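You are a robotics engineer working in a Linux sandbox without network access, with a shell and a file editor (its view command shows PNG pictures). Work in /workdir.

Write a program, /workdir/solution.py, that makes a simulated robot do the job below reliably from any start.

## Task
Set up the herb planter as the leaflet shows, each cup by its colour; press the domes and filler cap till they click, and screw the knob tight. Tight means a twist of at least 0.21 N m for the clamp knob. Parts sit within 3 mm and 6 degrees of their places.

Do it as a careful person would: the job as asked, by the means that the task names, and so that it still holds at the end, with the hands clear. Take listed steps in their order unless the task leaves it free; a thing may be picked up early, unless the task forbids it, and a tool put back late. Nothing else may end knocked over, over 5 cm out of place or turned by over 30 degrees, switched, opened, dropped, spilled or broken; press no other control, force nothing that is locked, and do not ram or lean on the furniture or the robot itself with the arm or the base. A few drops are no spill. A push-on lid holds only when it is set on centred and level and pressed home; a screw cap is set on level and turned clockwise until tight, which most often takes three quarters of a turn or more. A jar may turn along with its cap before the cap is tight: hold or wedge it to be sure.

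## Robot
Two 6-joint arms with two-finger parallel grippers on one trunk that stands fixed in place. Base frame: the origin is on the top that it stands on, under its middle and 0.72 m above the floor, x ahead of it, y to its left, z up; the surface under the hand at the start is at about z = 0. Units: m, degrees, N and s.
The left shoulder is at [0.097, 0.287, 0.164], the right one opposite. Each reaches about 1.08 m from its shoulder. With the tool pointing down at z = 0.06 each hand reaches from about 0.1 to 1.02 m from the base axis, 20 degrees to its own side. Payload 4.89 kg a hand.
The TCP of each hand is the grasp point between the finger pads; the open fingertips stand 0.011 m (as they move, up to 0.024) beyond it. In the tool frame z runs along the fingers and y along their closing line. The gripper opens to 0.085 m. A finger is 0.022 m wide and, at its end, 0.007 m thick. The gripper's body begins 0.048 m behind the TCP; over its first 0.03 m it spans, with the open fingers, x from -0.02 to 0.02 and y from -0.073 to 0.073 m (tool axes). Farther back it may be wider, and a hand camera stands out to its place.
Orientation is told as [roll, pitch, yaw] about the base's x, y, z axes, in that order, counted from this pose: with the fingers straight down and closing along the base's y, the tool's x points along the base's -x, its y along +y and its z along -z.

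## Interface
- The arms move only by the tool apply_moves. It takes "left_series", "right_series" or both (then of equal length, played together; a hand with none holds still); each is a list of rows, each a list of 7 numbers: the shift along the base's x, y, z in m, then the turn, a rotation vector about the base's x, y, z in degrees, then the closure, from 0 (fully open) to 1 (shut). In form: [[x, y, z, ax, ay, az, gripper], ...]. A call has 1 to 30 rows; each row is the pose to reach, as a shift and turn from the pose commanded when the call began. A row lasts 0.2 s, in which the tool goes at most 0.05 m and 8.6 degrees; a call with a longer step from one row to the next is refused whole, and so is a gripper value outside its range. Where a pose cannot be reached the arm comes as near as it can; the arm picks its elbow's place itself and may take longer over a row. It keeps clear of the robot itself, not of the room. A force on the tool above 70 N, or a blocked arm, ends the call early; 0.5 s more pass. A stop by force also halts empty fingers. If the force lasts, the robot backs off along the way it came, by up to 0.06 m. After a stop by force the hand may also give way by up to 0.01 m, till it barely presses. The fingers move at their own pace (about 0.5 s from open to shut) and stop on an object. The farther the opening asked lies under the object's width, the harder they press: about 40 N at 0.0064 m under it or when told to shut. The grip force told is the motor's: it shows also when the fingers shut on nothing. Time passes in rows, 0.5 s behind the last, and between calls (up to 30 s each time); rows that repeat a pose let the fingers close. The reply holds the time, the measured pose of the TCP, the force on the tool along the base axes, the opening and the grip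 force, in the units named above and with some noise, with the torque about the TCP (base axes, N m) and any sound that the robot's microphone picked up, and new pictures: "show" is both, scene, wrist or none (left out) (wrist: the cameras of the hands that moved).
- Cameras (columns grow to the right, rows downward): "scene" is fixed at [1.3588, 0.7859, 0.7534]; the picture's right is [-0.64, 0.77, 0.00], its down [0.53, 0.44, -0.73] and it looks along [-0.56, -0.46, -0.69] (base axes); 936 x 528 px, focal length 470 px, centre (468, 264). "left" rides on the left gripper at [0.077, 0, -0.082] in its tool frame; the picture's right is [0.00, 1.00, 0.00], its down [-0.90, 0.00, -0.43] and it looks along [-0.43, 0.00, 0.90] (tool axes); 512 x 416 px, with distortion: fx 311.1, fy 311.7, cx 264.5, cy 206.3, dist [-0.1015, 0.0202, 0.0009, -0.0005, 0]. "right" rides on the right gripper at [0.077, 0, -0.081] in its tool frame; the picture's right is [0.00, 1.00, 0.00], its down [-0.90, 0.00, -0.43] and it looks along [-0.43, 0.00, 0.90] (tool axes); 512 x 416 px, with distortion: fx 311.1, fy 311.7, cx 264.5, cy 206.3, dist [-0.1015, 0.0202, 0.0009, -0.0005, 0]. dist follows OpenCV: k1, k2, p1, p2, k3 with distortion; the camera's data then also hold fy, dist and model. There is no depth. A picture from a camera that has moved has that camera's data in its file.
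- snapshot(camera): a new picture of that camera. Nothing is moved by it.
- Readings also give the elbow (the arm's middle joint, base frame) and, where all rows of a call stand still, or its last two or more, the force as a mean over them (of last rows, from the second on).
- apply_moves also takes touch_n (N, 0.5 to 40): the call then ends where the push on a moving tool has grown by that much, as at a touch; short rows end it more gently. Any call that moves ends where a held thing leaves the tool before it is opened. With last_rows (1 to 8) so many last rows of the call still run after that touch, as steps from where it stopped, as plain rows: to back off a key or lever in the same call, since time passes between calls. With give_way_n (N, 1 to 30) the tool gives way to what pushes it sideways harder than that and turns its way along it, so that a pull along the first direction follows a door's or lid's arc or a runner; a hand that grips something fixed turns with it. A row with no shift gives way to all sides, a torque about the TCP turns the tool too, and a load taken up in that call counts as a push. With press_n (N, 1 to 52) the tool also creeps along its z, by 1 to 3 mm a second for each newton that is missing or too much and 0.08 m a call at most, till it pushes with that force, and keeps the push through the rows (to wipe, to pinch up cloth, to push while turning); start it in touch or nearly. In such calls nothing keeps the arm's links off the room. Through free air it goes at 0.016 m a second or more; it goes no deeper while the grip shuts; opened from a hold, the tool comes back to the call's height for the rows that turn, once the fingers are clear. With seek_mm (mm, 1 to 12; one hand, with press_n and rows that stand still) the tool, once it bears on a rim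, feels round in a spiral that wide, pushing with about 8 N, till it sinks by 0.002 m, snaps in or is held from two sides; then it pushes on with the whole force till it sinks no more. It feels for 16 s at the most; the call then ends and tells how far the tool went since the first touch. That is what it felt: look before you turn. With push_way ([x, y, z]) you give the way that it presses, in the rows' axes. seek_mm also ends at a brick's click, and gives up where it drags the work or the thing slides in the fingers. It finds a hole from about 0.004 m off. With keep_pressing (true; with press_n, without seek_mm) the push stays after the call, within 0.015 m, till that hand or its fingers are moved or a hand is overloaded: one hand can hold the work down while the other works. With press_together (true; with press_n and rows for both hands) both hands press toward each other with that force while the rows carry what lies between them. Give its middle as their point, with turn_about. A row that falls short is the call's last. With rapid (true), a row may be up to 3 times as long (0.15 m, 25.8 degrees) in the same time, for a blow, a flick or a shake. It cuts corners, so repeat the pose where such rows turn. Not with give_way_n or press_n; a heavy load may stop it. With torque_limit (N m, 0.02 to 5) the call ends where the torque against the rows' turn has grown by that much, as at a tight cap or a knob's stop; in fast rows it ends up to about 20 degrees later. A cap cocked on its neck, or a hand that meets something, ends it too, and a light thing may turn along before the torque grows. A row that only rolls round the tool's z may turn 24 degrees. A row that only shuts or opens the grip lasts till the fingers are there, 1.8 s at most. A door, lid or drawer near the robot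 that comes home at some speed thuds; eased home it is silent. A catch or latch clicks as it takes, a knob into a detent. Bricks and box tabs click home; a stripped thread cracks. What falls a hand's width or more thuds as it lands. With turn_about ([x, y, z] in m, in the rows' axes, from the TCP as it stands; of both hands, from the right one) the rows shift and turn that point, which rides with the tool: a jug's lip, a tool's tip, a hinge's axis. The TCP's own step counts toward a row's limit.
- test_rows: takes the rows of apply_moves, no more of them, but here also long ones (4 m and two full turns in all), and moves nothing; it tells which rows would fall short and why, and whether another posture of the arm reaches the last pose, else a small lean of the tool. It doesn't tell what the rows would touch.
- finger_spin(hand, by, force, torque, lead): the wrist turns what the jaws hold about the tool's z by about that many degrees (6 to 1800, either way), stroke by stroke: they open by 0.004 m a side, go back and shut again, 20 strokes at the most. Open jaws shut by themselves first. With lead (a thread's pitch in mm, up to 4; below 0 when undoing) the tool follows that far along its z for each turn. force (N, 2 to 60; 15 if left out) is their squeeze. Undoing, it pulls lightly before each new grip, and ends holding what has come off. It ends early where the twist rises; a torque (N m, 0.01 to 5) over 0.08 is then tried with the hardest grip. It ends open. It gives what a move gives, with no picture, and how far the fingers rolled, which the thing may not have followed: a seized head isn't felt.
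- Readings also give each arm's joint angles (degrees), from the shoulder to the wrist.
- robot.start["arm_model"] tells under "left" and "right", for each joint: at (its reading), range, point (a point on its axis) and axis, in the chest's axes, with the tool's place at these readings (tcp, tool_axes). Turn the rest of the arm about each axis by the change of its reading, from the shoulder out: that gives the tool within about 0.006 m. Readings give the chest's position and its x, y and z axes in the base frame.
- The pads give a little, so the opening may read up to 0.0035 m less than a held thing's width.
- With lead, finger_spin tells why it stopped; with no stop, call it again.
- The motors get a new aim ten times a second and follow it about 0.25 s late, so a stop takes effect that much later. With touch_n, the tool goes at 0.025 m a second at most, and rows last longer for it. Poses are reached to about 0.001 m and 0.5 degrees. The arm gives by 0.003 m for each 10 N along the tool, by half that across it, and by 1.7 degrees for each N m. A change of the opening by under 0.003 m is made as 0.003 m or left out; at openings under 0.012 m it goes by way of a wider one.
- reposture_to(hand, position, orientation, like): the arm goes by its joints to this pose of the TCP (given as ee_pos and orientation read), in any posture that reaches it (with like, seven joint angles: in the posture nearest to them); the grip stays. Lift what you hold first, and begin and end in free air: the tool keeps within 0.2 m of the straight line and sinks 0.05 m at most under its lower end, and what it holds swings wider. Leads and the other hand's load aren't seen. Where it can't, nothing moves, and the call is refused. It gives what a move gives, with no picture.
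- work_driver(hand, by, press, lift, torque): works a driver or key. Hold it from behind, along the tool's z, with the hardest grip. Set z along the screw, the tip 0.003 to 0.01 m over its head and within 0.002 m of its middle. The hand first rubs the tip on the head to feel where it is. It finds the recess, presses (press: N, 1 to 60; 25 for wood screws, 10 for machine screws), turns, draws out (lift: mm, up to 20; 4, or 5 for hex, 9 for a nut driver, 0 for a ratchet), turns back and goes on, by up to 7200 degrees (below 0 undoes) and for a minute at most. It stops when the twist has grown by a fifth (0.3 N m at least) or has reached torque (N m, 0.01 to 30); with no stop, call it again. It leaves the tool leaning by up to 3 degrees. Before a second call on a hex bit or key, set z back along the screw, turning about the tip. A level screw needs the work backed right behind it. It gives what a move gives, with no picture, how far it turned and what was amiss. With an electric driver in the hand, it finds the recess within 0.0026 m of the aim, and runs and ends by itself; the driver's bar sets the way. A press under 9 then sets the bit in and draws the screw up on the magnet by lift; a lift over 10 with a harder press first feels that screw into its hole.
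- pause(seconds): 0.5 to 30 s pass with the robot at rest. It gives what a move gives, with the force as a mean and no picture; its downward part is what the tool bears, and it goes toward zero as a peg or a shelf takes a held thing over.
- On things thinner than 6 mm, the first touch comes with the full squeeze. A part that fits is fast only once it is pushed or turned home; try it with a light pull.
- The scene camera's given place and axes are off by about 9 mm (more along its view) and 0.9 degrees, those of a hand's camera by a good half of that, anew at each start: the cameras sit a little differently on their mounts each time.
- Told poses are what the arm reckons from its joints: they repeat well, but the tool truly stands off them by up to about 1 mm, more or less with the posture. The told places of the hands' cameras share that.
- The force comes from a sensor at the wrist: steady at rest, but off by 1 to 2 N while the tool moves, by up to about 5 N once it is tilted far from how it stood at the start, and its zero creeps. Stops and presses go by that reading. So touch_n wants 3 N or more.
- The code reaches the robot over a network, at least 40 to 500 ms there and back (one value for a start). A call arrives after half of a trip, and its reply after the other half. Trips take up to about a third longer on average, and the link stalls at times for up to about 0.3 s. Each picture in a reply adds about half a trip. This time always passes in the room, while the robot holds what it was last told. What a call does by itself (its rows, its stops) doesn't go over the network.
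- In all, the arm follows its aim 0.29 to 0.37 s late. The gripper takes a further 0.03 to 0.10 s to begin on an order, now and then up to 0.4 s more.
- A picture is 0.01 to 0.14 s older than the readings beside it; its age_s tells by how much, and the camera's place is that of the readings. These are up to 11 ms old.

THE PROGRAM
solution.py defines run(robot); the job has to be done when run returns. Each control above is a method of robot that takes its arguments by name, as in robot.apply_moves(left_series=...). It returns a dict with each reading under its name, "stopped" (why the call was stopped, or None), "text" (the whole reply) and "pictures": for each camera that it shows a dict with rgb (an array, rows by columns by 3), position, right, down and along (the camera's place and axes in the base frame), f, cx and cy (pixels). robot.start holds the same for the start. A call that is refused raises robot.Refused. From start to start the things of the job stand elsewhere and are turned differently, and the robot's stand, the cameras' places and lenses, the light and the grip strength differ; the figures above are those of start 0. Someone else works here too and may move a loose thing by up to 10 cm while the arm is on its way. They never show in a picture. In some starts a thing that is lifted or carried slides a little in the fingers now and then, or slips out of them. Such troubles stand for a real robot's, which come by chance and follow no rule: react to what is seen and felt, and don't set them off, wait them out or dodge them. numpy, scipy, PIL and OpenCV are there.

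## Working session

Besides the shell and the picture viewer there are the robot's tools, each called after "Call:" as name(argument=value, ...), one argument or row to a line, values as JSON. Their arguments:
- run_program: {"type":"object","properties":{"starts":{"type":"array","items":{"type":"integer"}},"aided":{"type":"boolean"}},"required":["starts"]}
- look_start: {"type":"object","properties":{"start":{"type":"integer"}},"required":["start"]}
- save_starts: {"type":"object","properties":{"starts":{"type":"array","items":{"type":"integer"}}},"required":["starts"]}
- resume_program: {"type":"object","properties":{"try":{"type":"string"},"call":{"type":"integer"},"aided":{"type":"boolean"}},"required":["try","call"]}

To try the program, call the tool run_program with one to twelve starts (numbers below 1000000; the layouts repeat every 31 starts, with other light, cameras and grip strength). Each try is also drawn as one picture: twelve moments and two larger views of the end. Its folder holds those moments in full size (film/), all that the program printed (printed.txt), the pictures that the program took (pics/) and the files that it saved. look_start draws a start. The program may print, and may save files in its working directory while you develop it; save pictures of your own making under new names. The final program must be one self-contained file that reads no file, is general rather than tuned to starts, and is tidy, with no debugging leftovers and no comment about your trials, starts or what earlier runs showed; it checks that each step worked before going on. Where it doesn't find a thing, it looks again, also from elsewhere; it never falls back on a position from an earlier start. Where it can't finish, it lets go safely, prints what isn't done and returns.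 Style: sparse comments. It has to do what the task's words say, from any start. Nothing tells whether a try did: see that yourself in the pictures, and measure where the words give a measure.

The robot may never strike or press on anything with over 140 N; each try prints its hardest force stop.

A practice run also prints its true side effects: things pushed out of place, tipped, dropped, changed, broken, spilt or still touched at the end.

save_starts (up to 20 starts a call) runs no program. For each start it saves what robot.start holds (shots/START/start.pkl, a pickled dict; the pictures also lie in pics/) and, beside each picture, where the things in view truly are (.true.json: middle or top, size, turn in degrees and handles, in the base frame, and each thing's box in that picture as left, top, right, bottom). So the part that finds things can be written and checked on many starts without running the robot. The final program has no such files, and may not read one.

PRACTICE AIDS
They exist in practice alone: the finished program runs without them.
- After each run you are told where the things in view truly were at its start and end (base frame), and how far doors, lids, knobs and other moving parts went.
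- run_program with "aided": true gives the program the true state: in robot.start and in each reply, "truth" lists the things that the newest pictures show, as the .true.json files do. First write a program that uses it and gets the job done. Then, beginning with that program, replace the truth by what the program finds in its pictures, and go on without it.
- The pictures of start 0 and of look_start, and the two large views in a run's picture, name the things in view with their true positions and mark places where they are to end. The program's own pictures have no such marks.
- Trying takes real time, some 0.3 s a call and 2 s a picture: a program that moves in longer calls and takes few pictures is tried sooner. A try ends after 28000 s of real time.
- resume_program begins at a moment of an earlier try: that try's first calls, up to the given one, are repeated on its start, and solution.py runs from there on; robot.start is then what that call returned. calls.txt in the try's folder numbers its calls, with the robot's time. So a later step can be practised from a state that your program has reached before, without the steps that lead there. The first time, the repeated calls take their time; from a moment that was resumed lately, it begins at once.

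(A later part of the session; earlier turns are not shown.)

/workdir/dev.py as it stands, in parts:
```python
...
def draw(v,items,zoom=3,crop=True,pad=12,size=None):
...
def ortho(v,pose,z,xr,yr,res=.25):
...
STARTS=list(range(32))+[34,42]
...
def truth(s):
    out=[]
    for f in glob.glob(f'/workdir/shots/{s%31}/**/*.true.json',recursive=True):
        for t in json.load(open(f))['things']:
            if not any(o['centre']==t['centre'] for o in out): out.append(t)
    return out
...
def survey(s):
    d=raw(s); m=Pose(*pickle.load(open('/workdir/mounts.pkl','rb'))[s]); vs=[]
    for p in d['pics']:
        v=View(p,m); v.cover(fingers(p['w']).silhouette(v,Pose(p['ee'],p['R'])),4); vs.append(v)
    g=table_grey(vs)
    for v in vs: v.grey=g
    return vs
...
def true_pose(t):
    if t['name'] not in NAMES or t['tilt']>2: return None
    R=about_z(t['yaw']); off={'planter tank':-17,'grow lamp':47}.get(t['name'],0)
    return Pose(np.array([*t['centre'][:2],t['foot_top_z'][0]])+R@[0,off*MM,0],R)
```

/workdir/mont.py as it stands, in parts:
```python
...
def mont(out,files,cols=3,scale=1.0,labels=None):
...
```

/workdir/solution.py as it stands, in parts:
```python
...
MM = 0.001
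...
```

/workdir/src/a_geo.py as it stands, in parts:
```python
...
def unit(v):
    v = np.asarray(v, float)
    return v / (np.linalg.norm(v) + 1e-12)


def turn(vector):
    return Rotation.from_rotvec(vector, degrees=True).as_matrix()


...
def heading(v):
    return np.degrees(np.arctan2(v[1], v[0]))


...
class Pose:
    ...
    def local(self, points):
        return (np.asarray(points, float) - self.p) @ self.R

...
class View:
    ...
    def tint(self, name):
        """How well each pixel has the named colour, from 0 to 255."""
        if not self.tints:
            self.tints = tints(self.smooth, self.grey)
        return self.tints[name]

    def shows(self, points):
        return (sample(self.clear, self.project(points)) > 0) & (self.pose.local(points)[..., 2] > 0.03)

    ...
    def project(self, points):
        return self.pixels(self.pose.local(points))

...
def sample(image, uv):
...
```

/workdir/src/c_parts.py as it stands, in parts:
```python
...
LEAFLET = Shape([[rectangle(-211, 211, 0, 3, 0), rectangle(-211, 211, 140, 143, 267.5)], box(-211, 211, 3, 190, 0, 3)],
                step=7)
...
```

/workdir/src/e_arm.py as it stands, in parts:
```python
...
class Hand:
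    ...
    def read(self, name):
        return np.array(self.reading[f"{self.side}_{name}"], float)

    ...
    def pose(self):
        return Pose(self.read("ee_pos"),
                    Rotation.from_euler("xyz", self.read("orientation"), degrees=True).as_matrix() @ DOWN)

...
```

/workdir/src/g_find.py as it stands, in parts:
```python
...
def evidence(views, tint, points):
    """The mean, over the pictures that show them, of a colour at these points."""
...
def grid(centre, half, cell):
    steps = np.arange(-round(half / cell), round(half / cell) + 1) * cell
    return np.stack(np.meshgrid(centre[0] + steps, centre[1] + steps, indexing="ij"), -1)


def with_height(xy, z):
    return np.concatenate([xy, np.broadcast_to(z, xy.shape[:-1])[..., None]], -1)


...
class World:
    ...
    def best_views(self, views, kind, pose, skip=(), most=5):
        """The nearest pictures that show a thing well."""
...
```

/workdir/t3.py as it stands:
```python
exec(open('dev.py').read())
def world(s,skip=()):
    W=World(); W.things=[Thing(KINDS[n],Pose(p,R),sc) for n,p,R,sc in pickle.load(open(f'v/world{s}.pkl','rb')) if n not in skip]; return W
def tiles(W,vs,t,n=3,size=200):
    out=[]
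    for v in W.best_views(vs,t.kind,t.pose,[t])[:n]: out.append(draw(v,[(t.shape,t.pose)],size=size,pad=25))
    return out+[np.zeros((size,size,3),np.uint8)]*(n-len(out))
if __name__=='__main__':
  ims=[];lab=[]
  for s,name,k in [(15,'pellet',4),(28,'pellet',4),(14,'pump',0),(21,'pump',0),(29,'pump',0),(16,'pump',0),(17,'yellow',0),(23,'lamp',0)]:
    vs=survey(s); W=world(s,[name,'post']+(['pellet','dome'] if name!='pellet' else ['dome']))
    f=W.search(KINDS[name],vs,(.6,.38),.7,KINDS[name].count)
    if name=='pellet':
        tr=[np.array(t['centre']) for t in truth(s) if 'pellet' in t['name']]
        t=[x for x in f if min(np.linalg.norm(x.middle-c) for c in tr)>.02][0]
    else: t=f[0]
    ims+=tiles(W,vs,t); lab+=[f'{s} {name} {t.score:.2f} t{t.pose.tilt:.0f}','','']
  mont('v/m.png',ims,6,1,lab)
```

View /workdir/v/m.png

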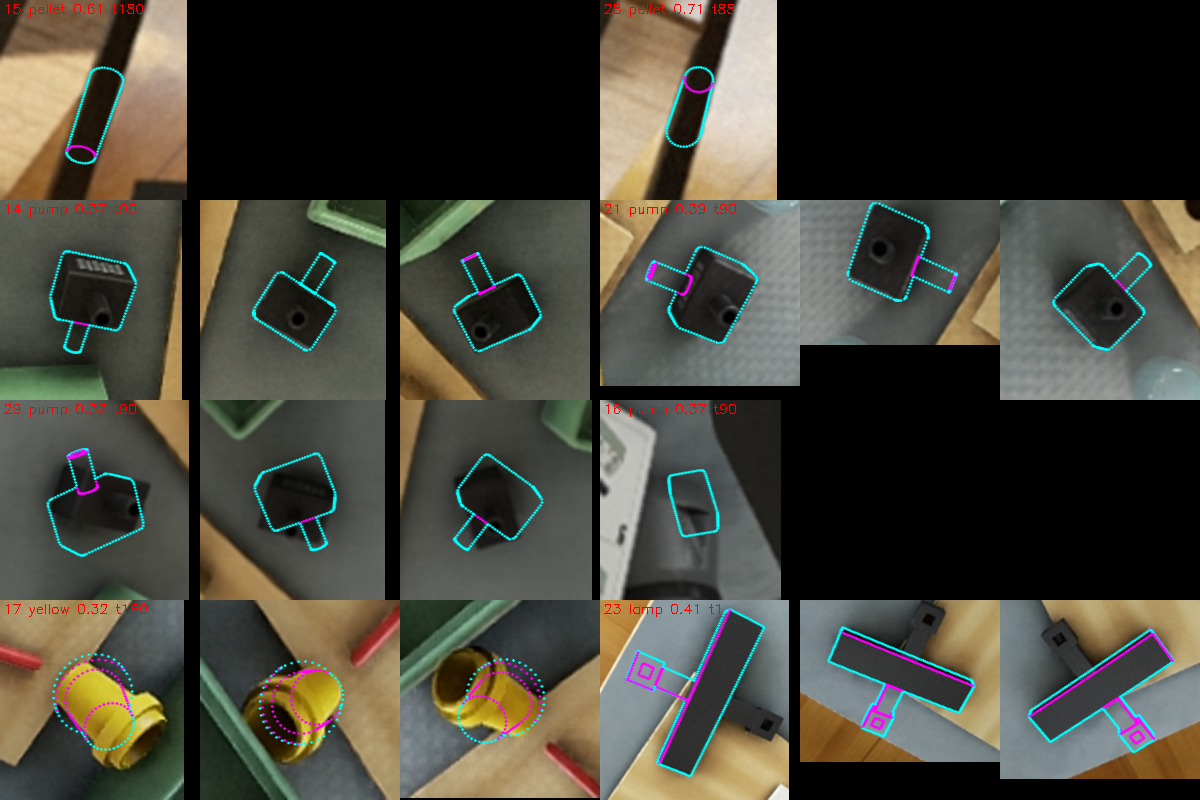

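```bash
cd /workdir; cat > t4.py <<'E'
exec(open('t3.py').read().split("if __name__")[0])
for s in STARTS:
    W=world(s); print(s,[(n,round(W.one(n).pose.tilt)) for n in('cap','knob') if W.one(n).pose.tilt>4],[(t['name'],t['tilt']) for t in truth(s) if t['tilt']>3 and 'stick' not in t['name']],end=' | ')
ims=[];lab=[]
for s in (13,17,22,26,29,34):
    vs=survey(s); L=world(s).one('leaflet').pose
    P=L@Pose(R=turn([62.3,0,0]))
    best=max(vs,key=lambda v:v.shows(P(np.array([[x,y,0] for x in(-.2,0,.2) for y in (0.01,.15,.29)]))).sum()-2*np.linalg.norm(v.pose.p-P([0,.15,0]))+3*(unit(v.pose.p-P([0,.15,0]))@P.axis))
    ims.append(ortho(best,P,0,(-215,215),(0,305),.9)); lab.append(str(s))
mont('v/m.png',ims,3,1,lab)
E
rm -f v/m.png; python t4.py
```

```text
0 [] [('orange pod cup', 78)] | 1 [] [] | 2 [] [('planter deck', 5)] | 3 [('knob', 180)] [('yellow pod cup', 78)] | 4 [] [] | 5 [('knob', 90)] [('grow lamp', 10), ('clear dome', 20)] | 6 [] [] | 7 [] [] | 8 [] [] | 9 [] [] | 10 [] [('yellow pod cup', 78)] | 11 [] [('orange pod cup', 78), ('clear dome', 13)] | 12 [] [] | 13 [('knob', 176)] [] | 14 [] [('yellow pod cup', 78)] | 15 [] [] | 16 [] [('water pump', 12)] | 17 [] [('yellow pod cup', 44), ('orange pod cup', 78)] | 18 [] [('orange pod cup', 78)] | 19 [] [('water pump', 11), ('yellow pod cup', 78)] | 20 [] [('water pump', 15)] | 21 [] [] | 22 [('knob', 4)] [] | 23 [] [] | 24 [] [('planter deck', 5), ('clear dome', 12)] | 25 [] [] | 26 [] [] | 27 [] [('clear dome', 12)] | 28 [('cap', 90)] [('clear dome', 15)] | 29 [] [] | 30 [] [('orange pod cup', 78)] | 31 [] [('orange pod cup', 78)] | 34 [] [('yellow pod cup', 78)] | 42 [] [('orange pod cup', 78), ('clear dome', 13)] | 
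```

View /workdir/v/m.png

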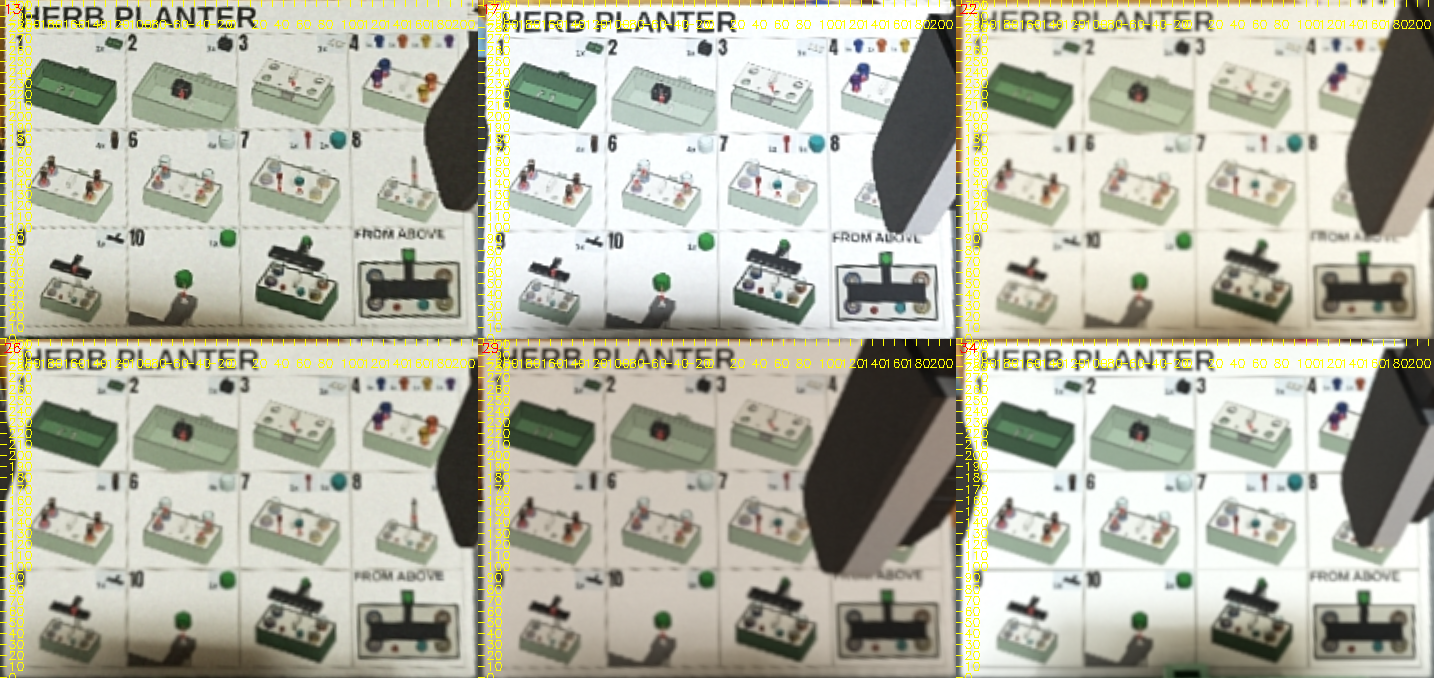

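```bash
cd /workdir; cat > t4.py <<'E'
exec(open('t3.py').read().split("if __name__")[0])
ims=[];lab=[]
for s in STARTS:
    if s in(0,3,11): continue
    W=world(s); L=W.one('leaflet').pose; vs=survey(s)
    P=L@Pose(R=turn([62.3,0,0])); pts=P(np.array([[x,y,0] for x in(.11,.15,.2) for y in (0.19,.22,.25)]))
    best=max(vs,key=lambda v:v.shows(pts).sum()-2*np.linalg.norm(v.pose.p-pts[4])+3*(unit(v.pose.p-pts[4])@P.axis))
    xs,ys=np.arange(100,210,.75),np.arange(275,180,-.75)
    ims.append(sample(best.rgb,best.project(P(np.stack([*np.meshgrid(xs,ys),np.zeros((len(ys),len(xs)))],-1)*MM)))[...,::-1].copy()); lab.append(str(s))
ims.append(ims[0]*0); lab.append('')
for s,n in[(28,'cap'),(3,'knob'),(5,'knob'),(13,'knob')]:
    vs=survey(s); W=world(s); t=W.one(n)
    for v in (W.best_views(vs,t.kind,t.pose,[t])*4)[:4]:
        u=v.project(t.middle).astype(int); ims.append(cv2.resize(cv2.getRectSubPix(v.rgb[...,::-1].copy(),(56,50),tuple(map(float,u))),(146,127),interpolation=cv2.INTER_CUBIC)); lab.append(f'{s}{n}')
for s in (26,22):
    vs=survey(s); W=world(s); t=W.one('pump'); T=true_pose([x for x in truth(s) if 'pump' in x['name']][0])
    for v in [v for v in vs if v.shows(t.middle)][:4]:
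        u=v.project(t.middle).astype(int); ims.append(cv2.convertScaleAbs(cv2.resize(cv2.getRectSubPix(v.rgb[...,::-1].copy(),(80,70),tuple(map(float,u))),(146,127),interpolation=cv2.INTER_CUBIC),alpha=2)); lab.append(f'{s} eye {heading(T.local(v.pose.p)):.0f}')
mont('v/m.png',ims,8,1,lab)
E
rm -f v/m.png; python t4.py
```

```text
(no output)
```

View /workdir/v/m.png

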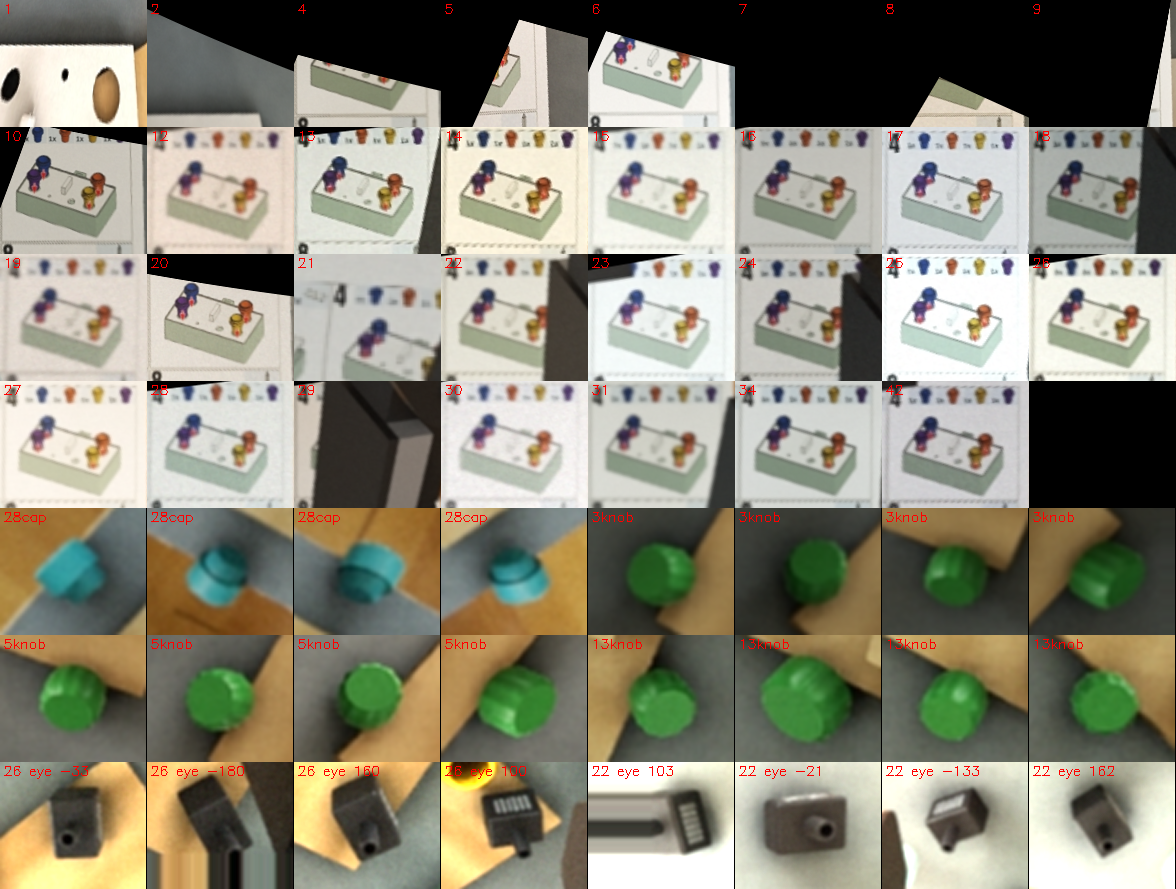

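```bash
cd /workdir; grep -E "inhand|touch|left|weight|press|table" runs/007_start26/printed.txt | cut -c1-260 | head -60; head -12 runs/007_start26/calls.txt | cut -c1-200
```

```text
table shut [0.6203 0.2504 0.0243] F [0.5 0.1 1.1] M [ 0.    0.05 -0.02] w 0.0 26.7 stopped in row 7 (left hand): the force on the tool changed by as much as was asked; the commanded pose now lies on the row's line, as far along as the tool got ["stopped in row
pump weight [ -0.6  -0.4 -40.2] [ 0.04 -0.03 -0.01]
pump inhand shift [-0.1428  0.0517  0.0168] [-0.   -0.17  0.02] 0.24
pump touch [0.4727 0.3159 0.047 ] F [0.4 0.7 0.2] M [-0.06  0.   -0.03] w 0.0 30.3 stopped in row 6 (left hand): the force on the tool changed by as much as was asked; the commanded pose now lies on the row's line, as far along as the tool got ['stops so far: 
   left [ 0.5199  0.3965 -2.918 ]
deck weight [-0.8  0.2 -2.5] [-0.01 -0.05 -0.02]
deck inhand shift [-0.1381 -0.0277 -0.0082] [ 0.06 -0.87 -0.07] 0.59
deck touch [0.5053 0.3193 0.1097] F [0.4 0.  0.3] M [ 0.02  0.04 -0.02] w 0.0119 39.9 stopped in row 4 (left hand): the force on the tool changed by as much as was asked; the commanded pose now lies on the row's line, as far along as the tool got ['stops so fa
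   left [ 0.5598 -0.71    6.2096]
yellow weight [-0.1  0.3 -0.7] [-0.01  0.01 -0.01]
yellow inhand shift [-0.5173 -0.3205  0.0245] [ 0.16 -0.7   0.  ] 0.32
yellow touch [0.5932 0.352  0.1076] F [0.4 0.6 0.6] M [ 0.    0.08 -0.03] w 0.0432 39.3 stopped in row 13 (left hand): the force on the tool changed by as much as was asked; the commanded pose now lies on the row's line, as far along as the tool got ['stops so
   left [-0.6546  0.6562  1.8389]
blue weight [-0.2 -0.2 -0.8] [ 0.03  0.02 -0.04]
blue inhand shift [-0.4655  0.0115  0.1878] [-0.01 -1.12  0.  ] 0.29
blue touch [0.419  0.285  0.1416] F [0.1 0.1 0.2] M [-0.02 -0.04 -0.04] w 0.0432 36.9 stopped in row 4 (left hand): the force on the tool changed by as much as was asked; the commanded pose now lies on the row's line, as far along as the tool got ['stops so fa
   left [ 0.1815  0.2095 35.0506]
pelyellow weight [ 0.  -0.3 -0.8] [ 0.01  0.01 -0.01]
pelyellow inhand shift [-0.144   0.1403 -0.0293] [ 0.01 -0.01  0.01] 0.63
pelyellow touch [0.5945 0.3516 0.1251] F [0.5 0.1 1.2] M [-0.02  0.02 -0.01] w 0.0255 40.1 stopped in row 16 (left hand): the force on the tool changed by as much as was asked; the commanded pose now lies on the row's line, as far along as the tool got ['stops
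   left [1.2916 0.3004 3.9006]
pelblue weight [ 0.3 -0.6 -0.4] [ 0.02  0.01 -0.01]
pelblue inhand shift [ 0.4906  0.3507 -0.1085] [-0.11  0.47 -0.  ] 0.52
pelblue touch [0.4183 0.2857 0.1602] F [ 0.5 -0.1  1.1] M [0.   0.03 0.  ] w 0.0252 40.5 stopped in row 7 (left hand): the force on the tool changed by as much as was asked; the commanded pose now lies on the row's line, as far along as the tool got ['stops so
   left [ 0.1443 -0.3838 40.2308]
domeyellow weight [ 0.2  0.1 -0.9] [ 0.02  0.04 -0.03]
domeyellow inhand shift [ 0.054   0.0191 -0.0413] [-0.02  0.04 -0.  ] 0.53
domeyellow touch [0.5942 0.3512 0.1264] F [ 0.2 -0.1  1.1] M [ 0.04 -0.03  0.  ] w 0.0428 40.4 stopped in row 6 (left hand): the force on the tool changed by as much as was asked; the commanded pose now lies on the row's line, as far along as the tool got ['st
   left [0.1979 0.2025 6.5705]
  press [0.5943 0.3512 0.1263] F [-1.7  0.1  7.8] M [-0.06  0.04 -0.04] w 0.0428 40.1 None ['stops so far: 1, the hardest at 104 N'] t 286.7
   left [0.2872 0.0761 6.4696]
  press [0.5946 0.351  0.1246] F [-3.2  0.6 10.7] M [-0.14  0.05 -0.06] w 0.0428 40.2 None ['stops so far: 1, the hardest at 104 N'] t 288.4
   left [ 0.6161 -0.1584  4.7692]
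  press [0.5947 0.3517 0.1197] F [-1.3  0.5 16.4] M [-0.02  0.22 -0.05] w 0.0428 39.6 None ['stops so far: 1, the hardest at 104 N'] t 290.1
   left [ 0.6634  0.6735 -0.1294]
  press [0.5954 0.3508 0.1172] F [-1.5 -1.9 23.5] M [-0.13  0.22 -0.09] w 0.0428 39.8 None ['heard: snap', 'stops so far: 1, the hardest at 104 N'] t 291.8
   left [ 1.445  -0.3933 -2.6311]
  press [0.5957 0.3509 0.1157] F [-3.7 -2.  32.4] M [-0.17  0.31 -0.06] w 0.0428 39.9 None ['stops so far: 1, the hardest at 104 N'] t 293.5
   left [ 1.7687 -0.3918 -4.1313]
  press [0.5959 0.3511 0.1156] F [-4.8 -1.4 37.1] M [-0.22  0.33 -0.03] w 0.0425 39.6 None ['stops so far: 1, the hardest at 104 N'] t 295.2
   left [ 2.003  -0.1629 -4.2316]
domeblue weight [ 1.2  0.2 -3. ] [ 0.01  0.07 -0.03]
domeblue inhand shift [-0.1564  0.0308 -0.0542] [-0.01 -0.1   0.  ] 0.51
domeblue touch [0.4196 0.2847 0.1503] F [0.2 0.4 4. ] M [-0.07  0.02 -0.03] w 0.0428 39.5 stopped in row 3 (left hand): the force on the tool changed by as much as was asked; the commanded pose now lies on the row's line, as far along as the tool got ['stops s
   left [ 1.2884 -0.9663 29.3256]
  press [0.419  0.285  0.1502] F [-0.9  0.1  9.2] M [-0.03  0.08 -0.03] w 0.0428 39.5 None ['stops so far: 2, the hardest at 104 N'] t 325.2
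   left [ 0.6884 -0.6663 29.2256]
  press [0.4192 0.2854 0.1501] F [-0.4 -1.8 12.1] M [-0.07  0.08 -0.05] w 0.0428 39.9 None ['stops so far: 2, the hardest at 104 N'] t 327.1
   left [ 0.8161 -0.3273 29.1254]
  press [0.4194 0.285  0.15  ] F [-1.1  0.9 19.9] M [-0.02  0.09 -0.02] w 0.0428 39.8 None ['stops so far: 2, the hardest at 104 N'] t 328.8
   left [ 1.0522 -0.6968 29.0254]
  press [0.4195 0.285  0.1498] F [-3.1  0.7 27.9] M [-0.07  0.14 -0.03] w 0.0428 39.9 None ['stops so far: 2, the hardest at 104 N'] t 330.4
   left [ 1.1161 -0.7273 28.8254]
  press [0.4199 0.2854 0.1497] F [-2.8 -1.7 32.8] M [-0.2   0.22 -0.03] w 0.0428 39.6 None ['stops so far: 2, the hardest at 104 N'] t 332.1
   left [ 1.5049 -0.4606 28.7251]
  press [0.4199 0.2853 0.1497] F [-2.7 -1.4 37.4] M [-0.16  0.1  -0.03] w 0.0428 39.8 None ['stops so far: 2, the hardest at 104 N'] t 333.8
   left [ 1.6382 -0.5718 28.7247]
1 1.4 s apply_moves
2 4.9 s apply_moves
3 7.5 s apply_moves
4 11.2 s apply_moves
5 13.4 s apply_moves
6 15.3 s apply_moves
7 22.2 s apply_moves
8 22.4 s snapshot
9 24.6 s apply_moves
10 26.3 s apply_moves
11 27.5 s apply_moves
12 28.8 s apply_moves
```

```bash
cd /workdir; cat > t4.py <<'E'
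exec(open('t3.py').read().split("if __name__")[0])
ims=[];lab=[]
for s in (21,1):
    vs=survey(s); t=world(s).one('leaflet')
    for k in (5,7,11):
        ims.append(draw(vs[k],[(LEAFLET,t.pose)],zoom=.6,crop=False)); lab.append(f'{s} {k}')
        if k==7: ims.append(cv2.resize(cv2.cvtColor(vs[k].tint('white'),8),None,fx=.6,fy=.6)); lab.append('white')
for s in (21,28,15,7,29,0,12,30):
    vs=survey(s); xy=grid((.55,.35),.8,.01); e=evidence(vs,'table',with_height(xy,0))
    ims.append(cv2.resize(cv2.cvtColor(np.uint8(255*e.clip(0,1)),8),(250,250))); lab.append(str(s))
mont('v/m.png',ims,4,1,lab)
E
rm -f v/m.png; python t4.py
```

```text
(no output)
```

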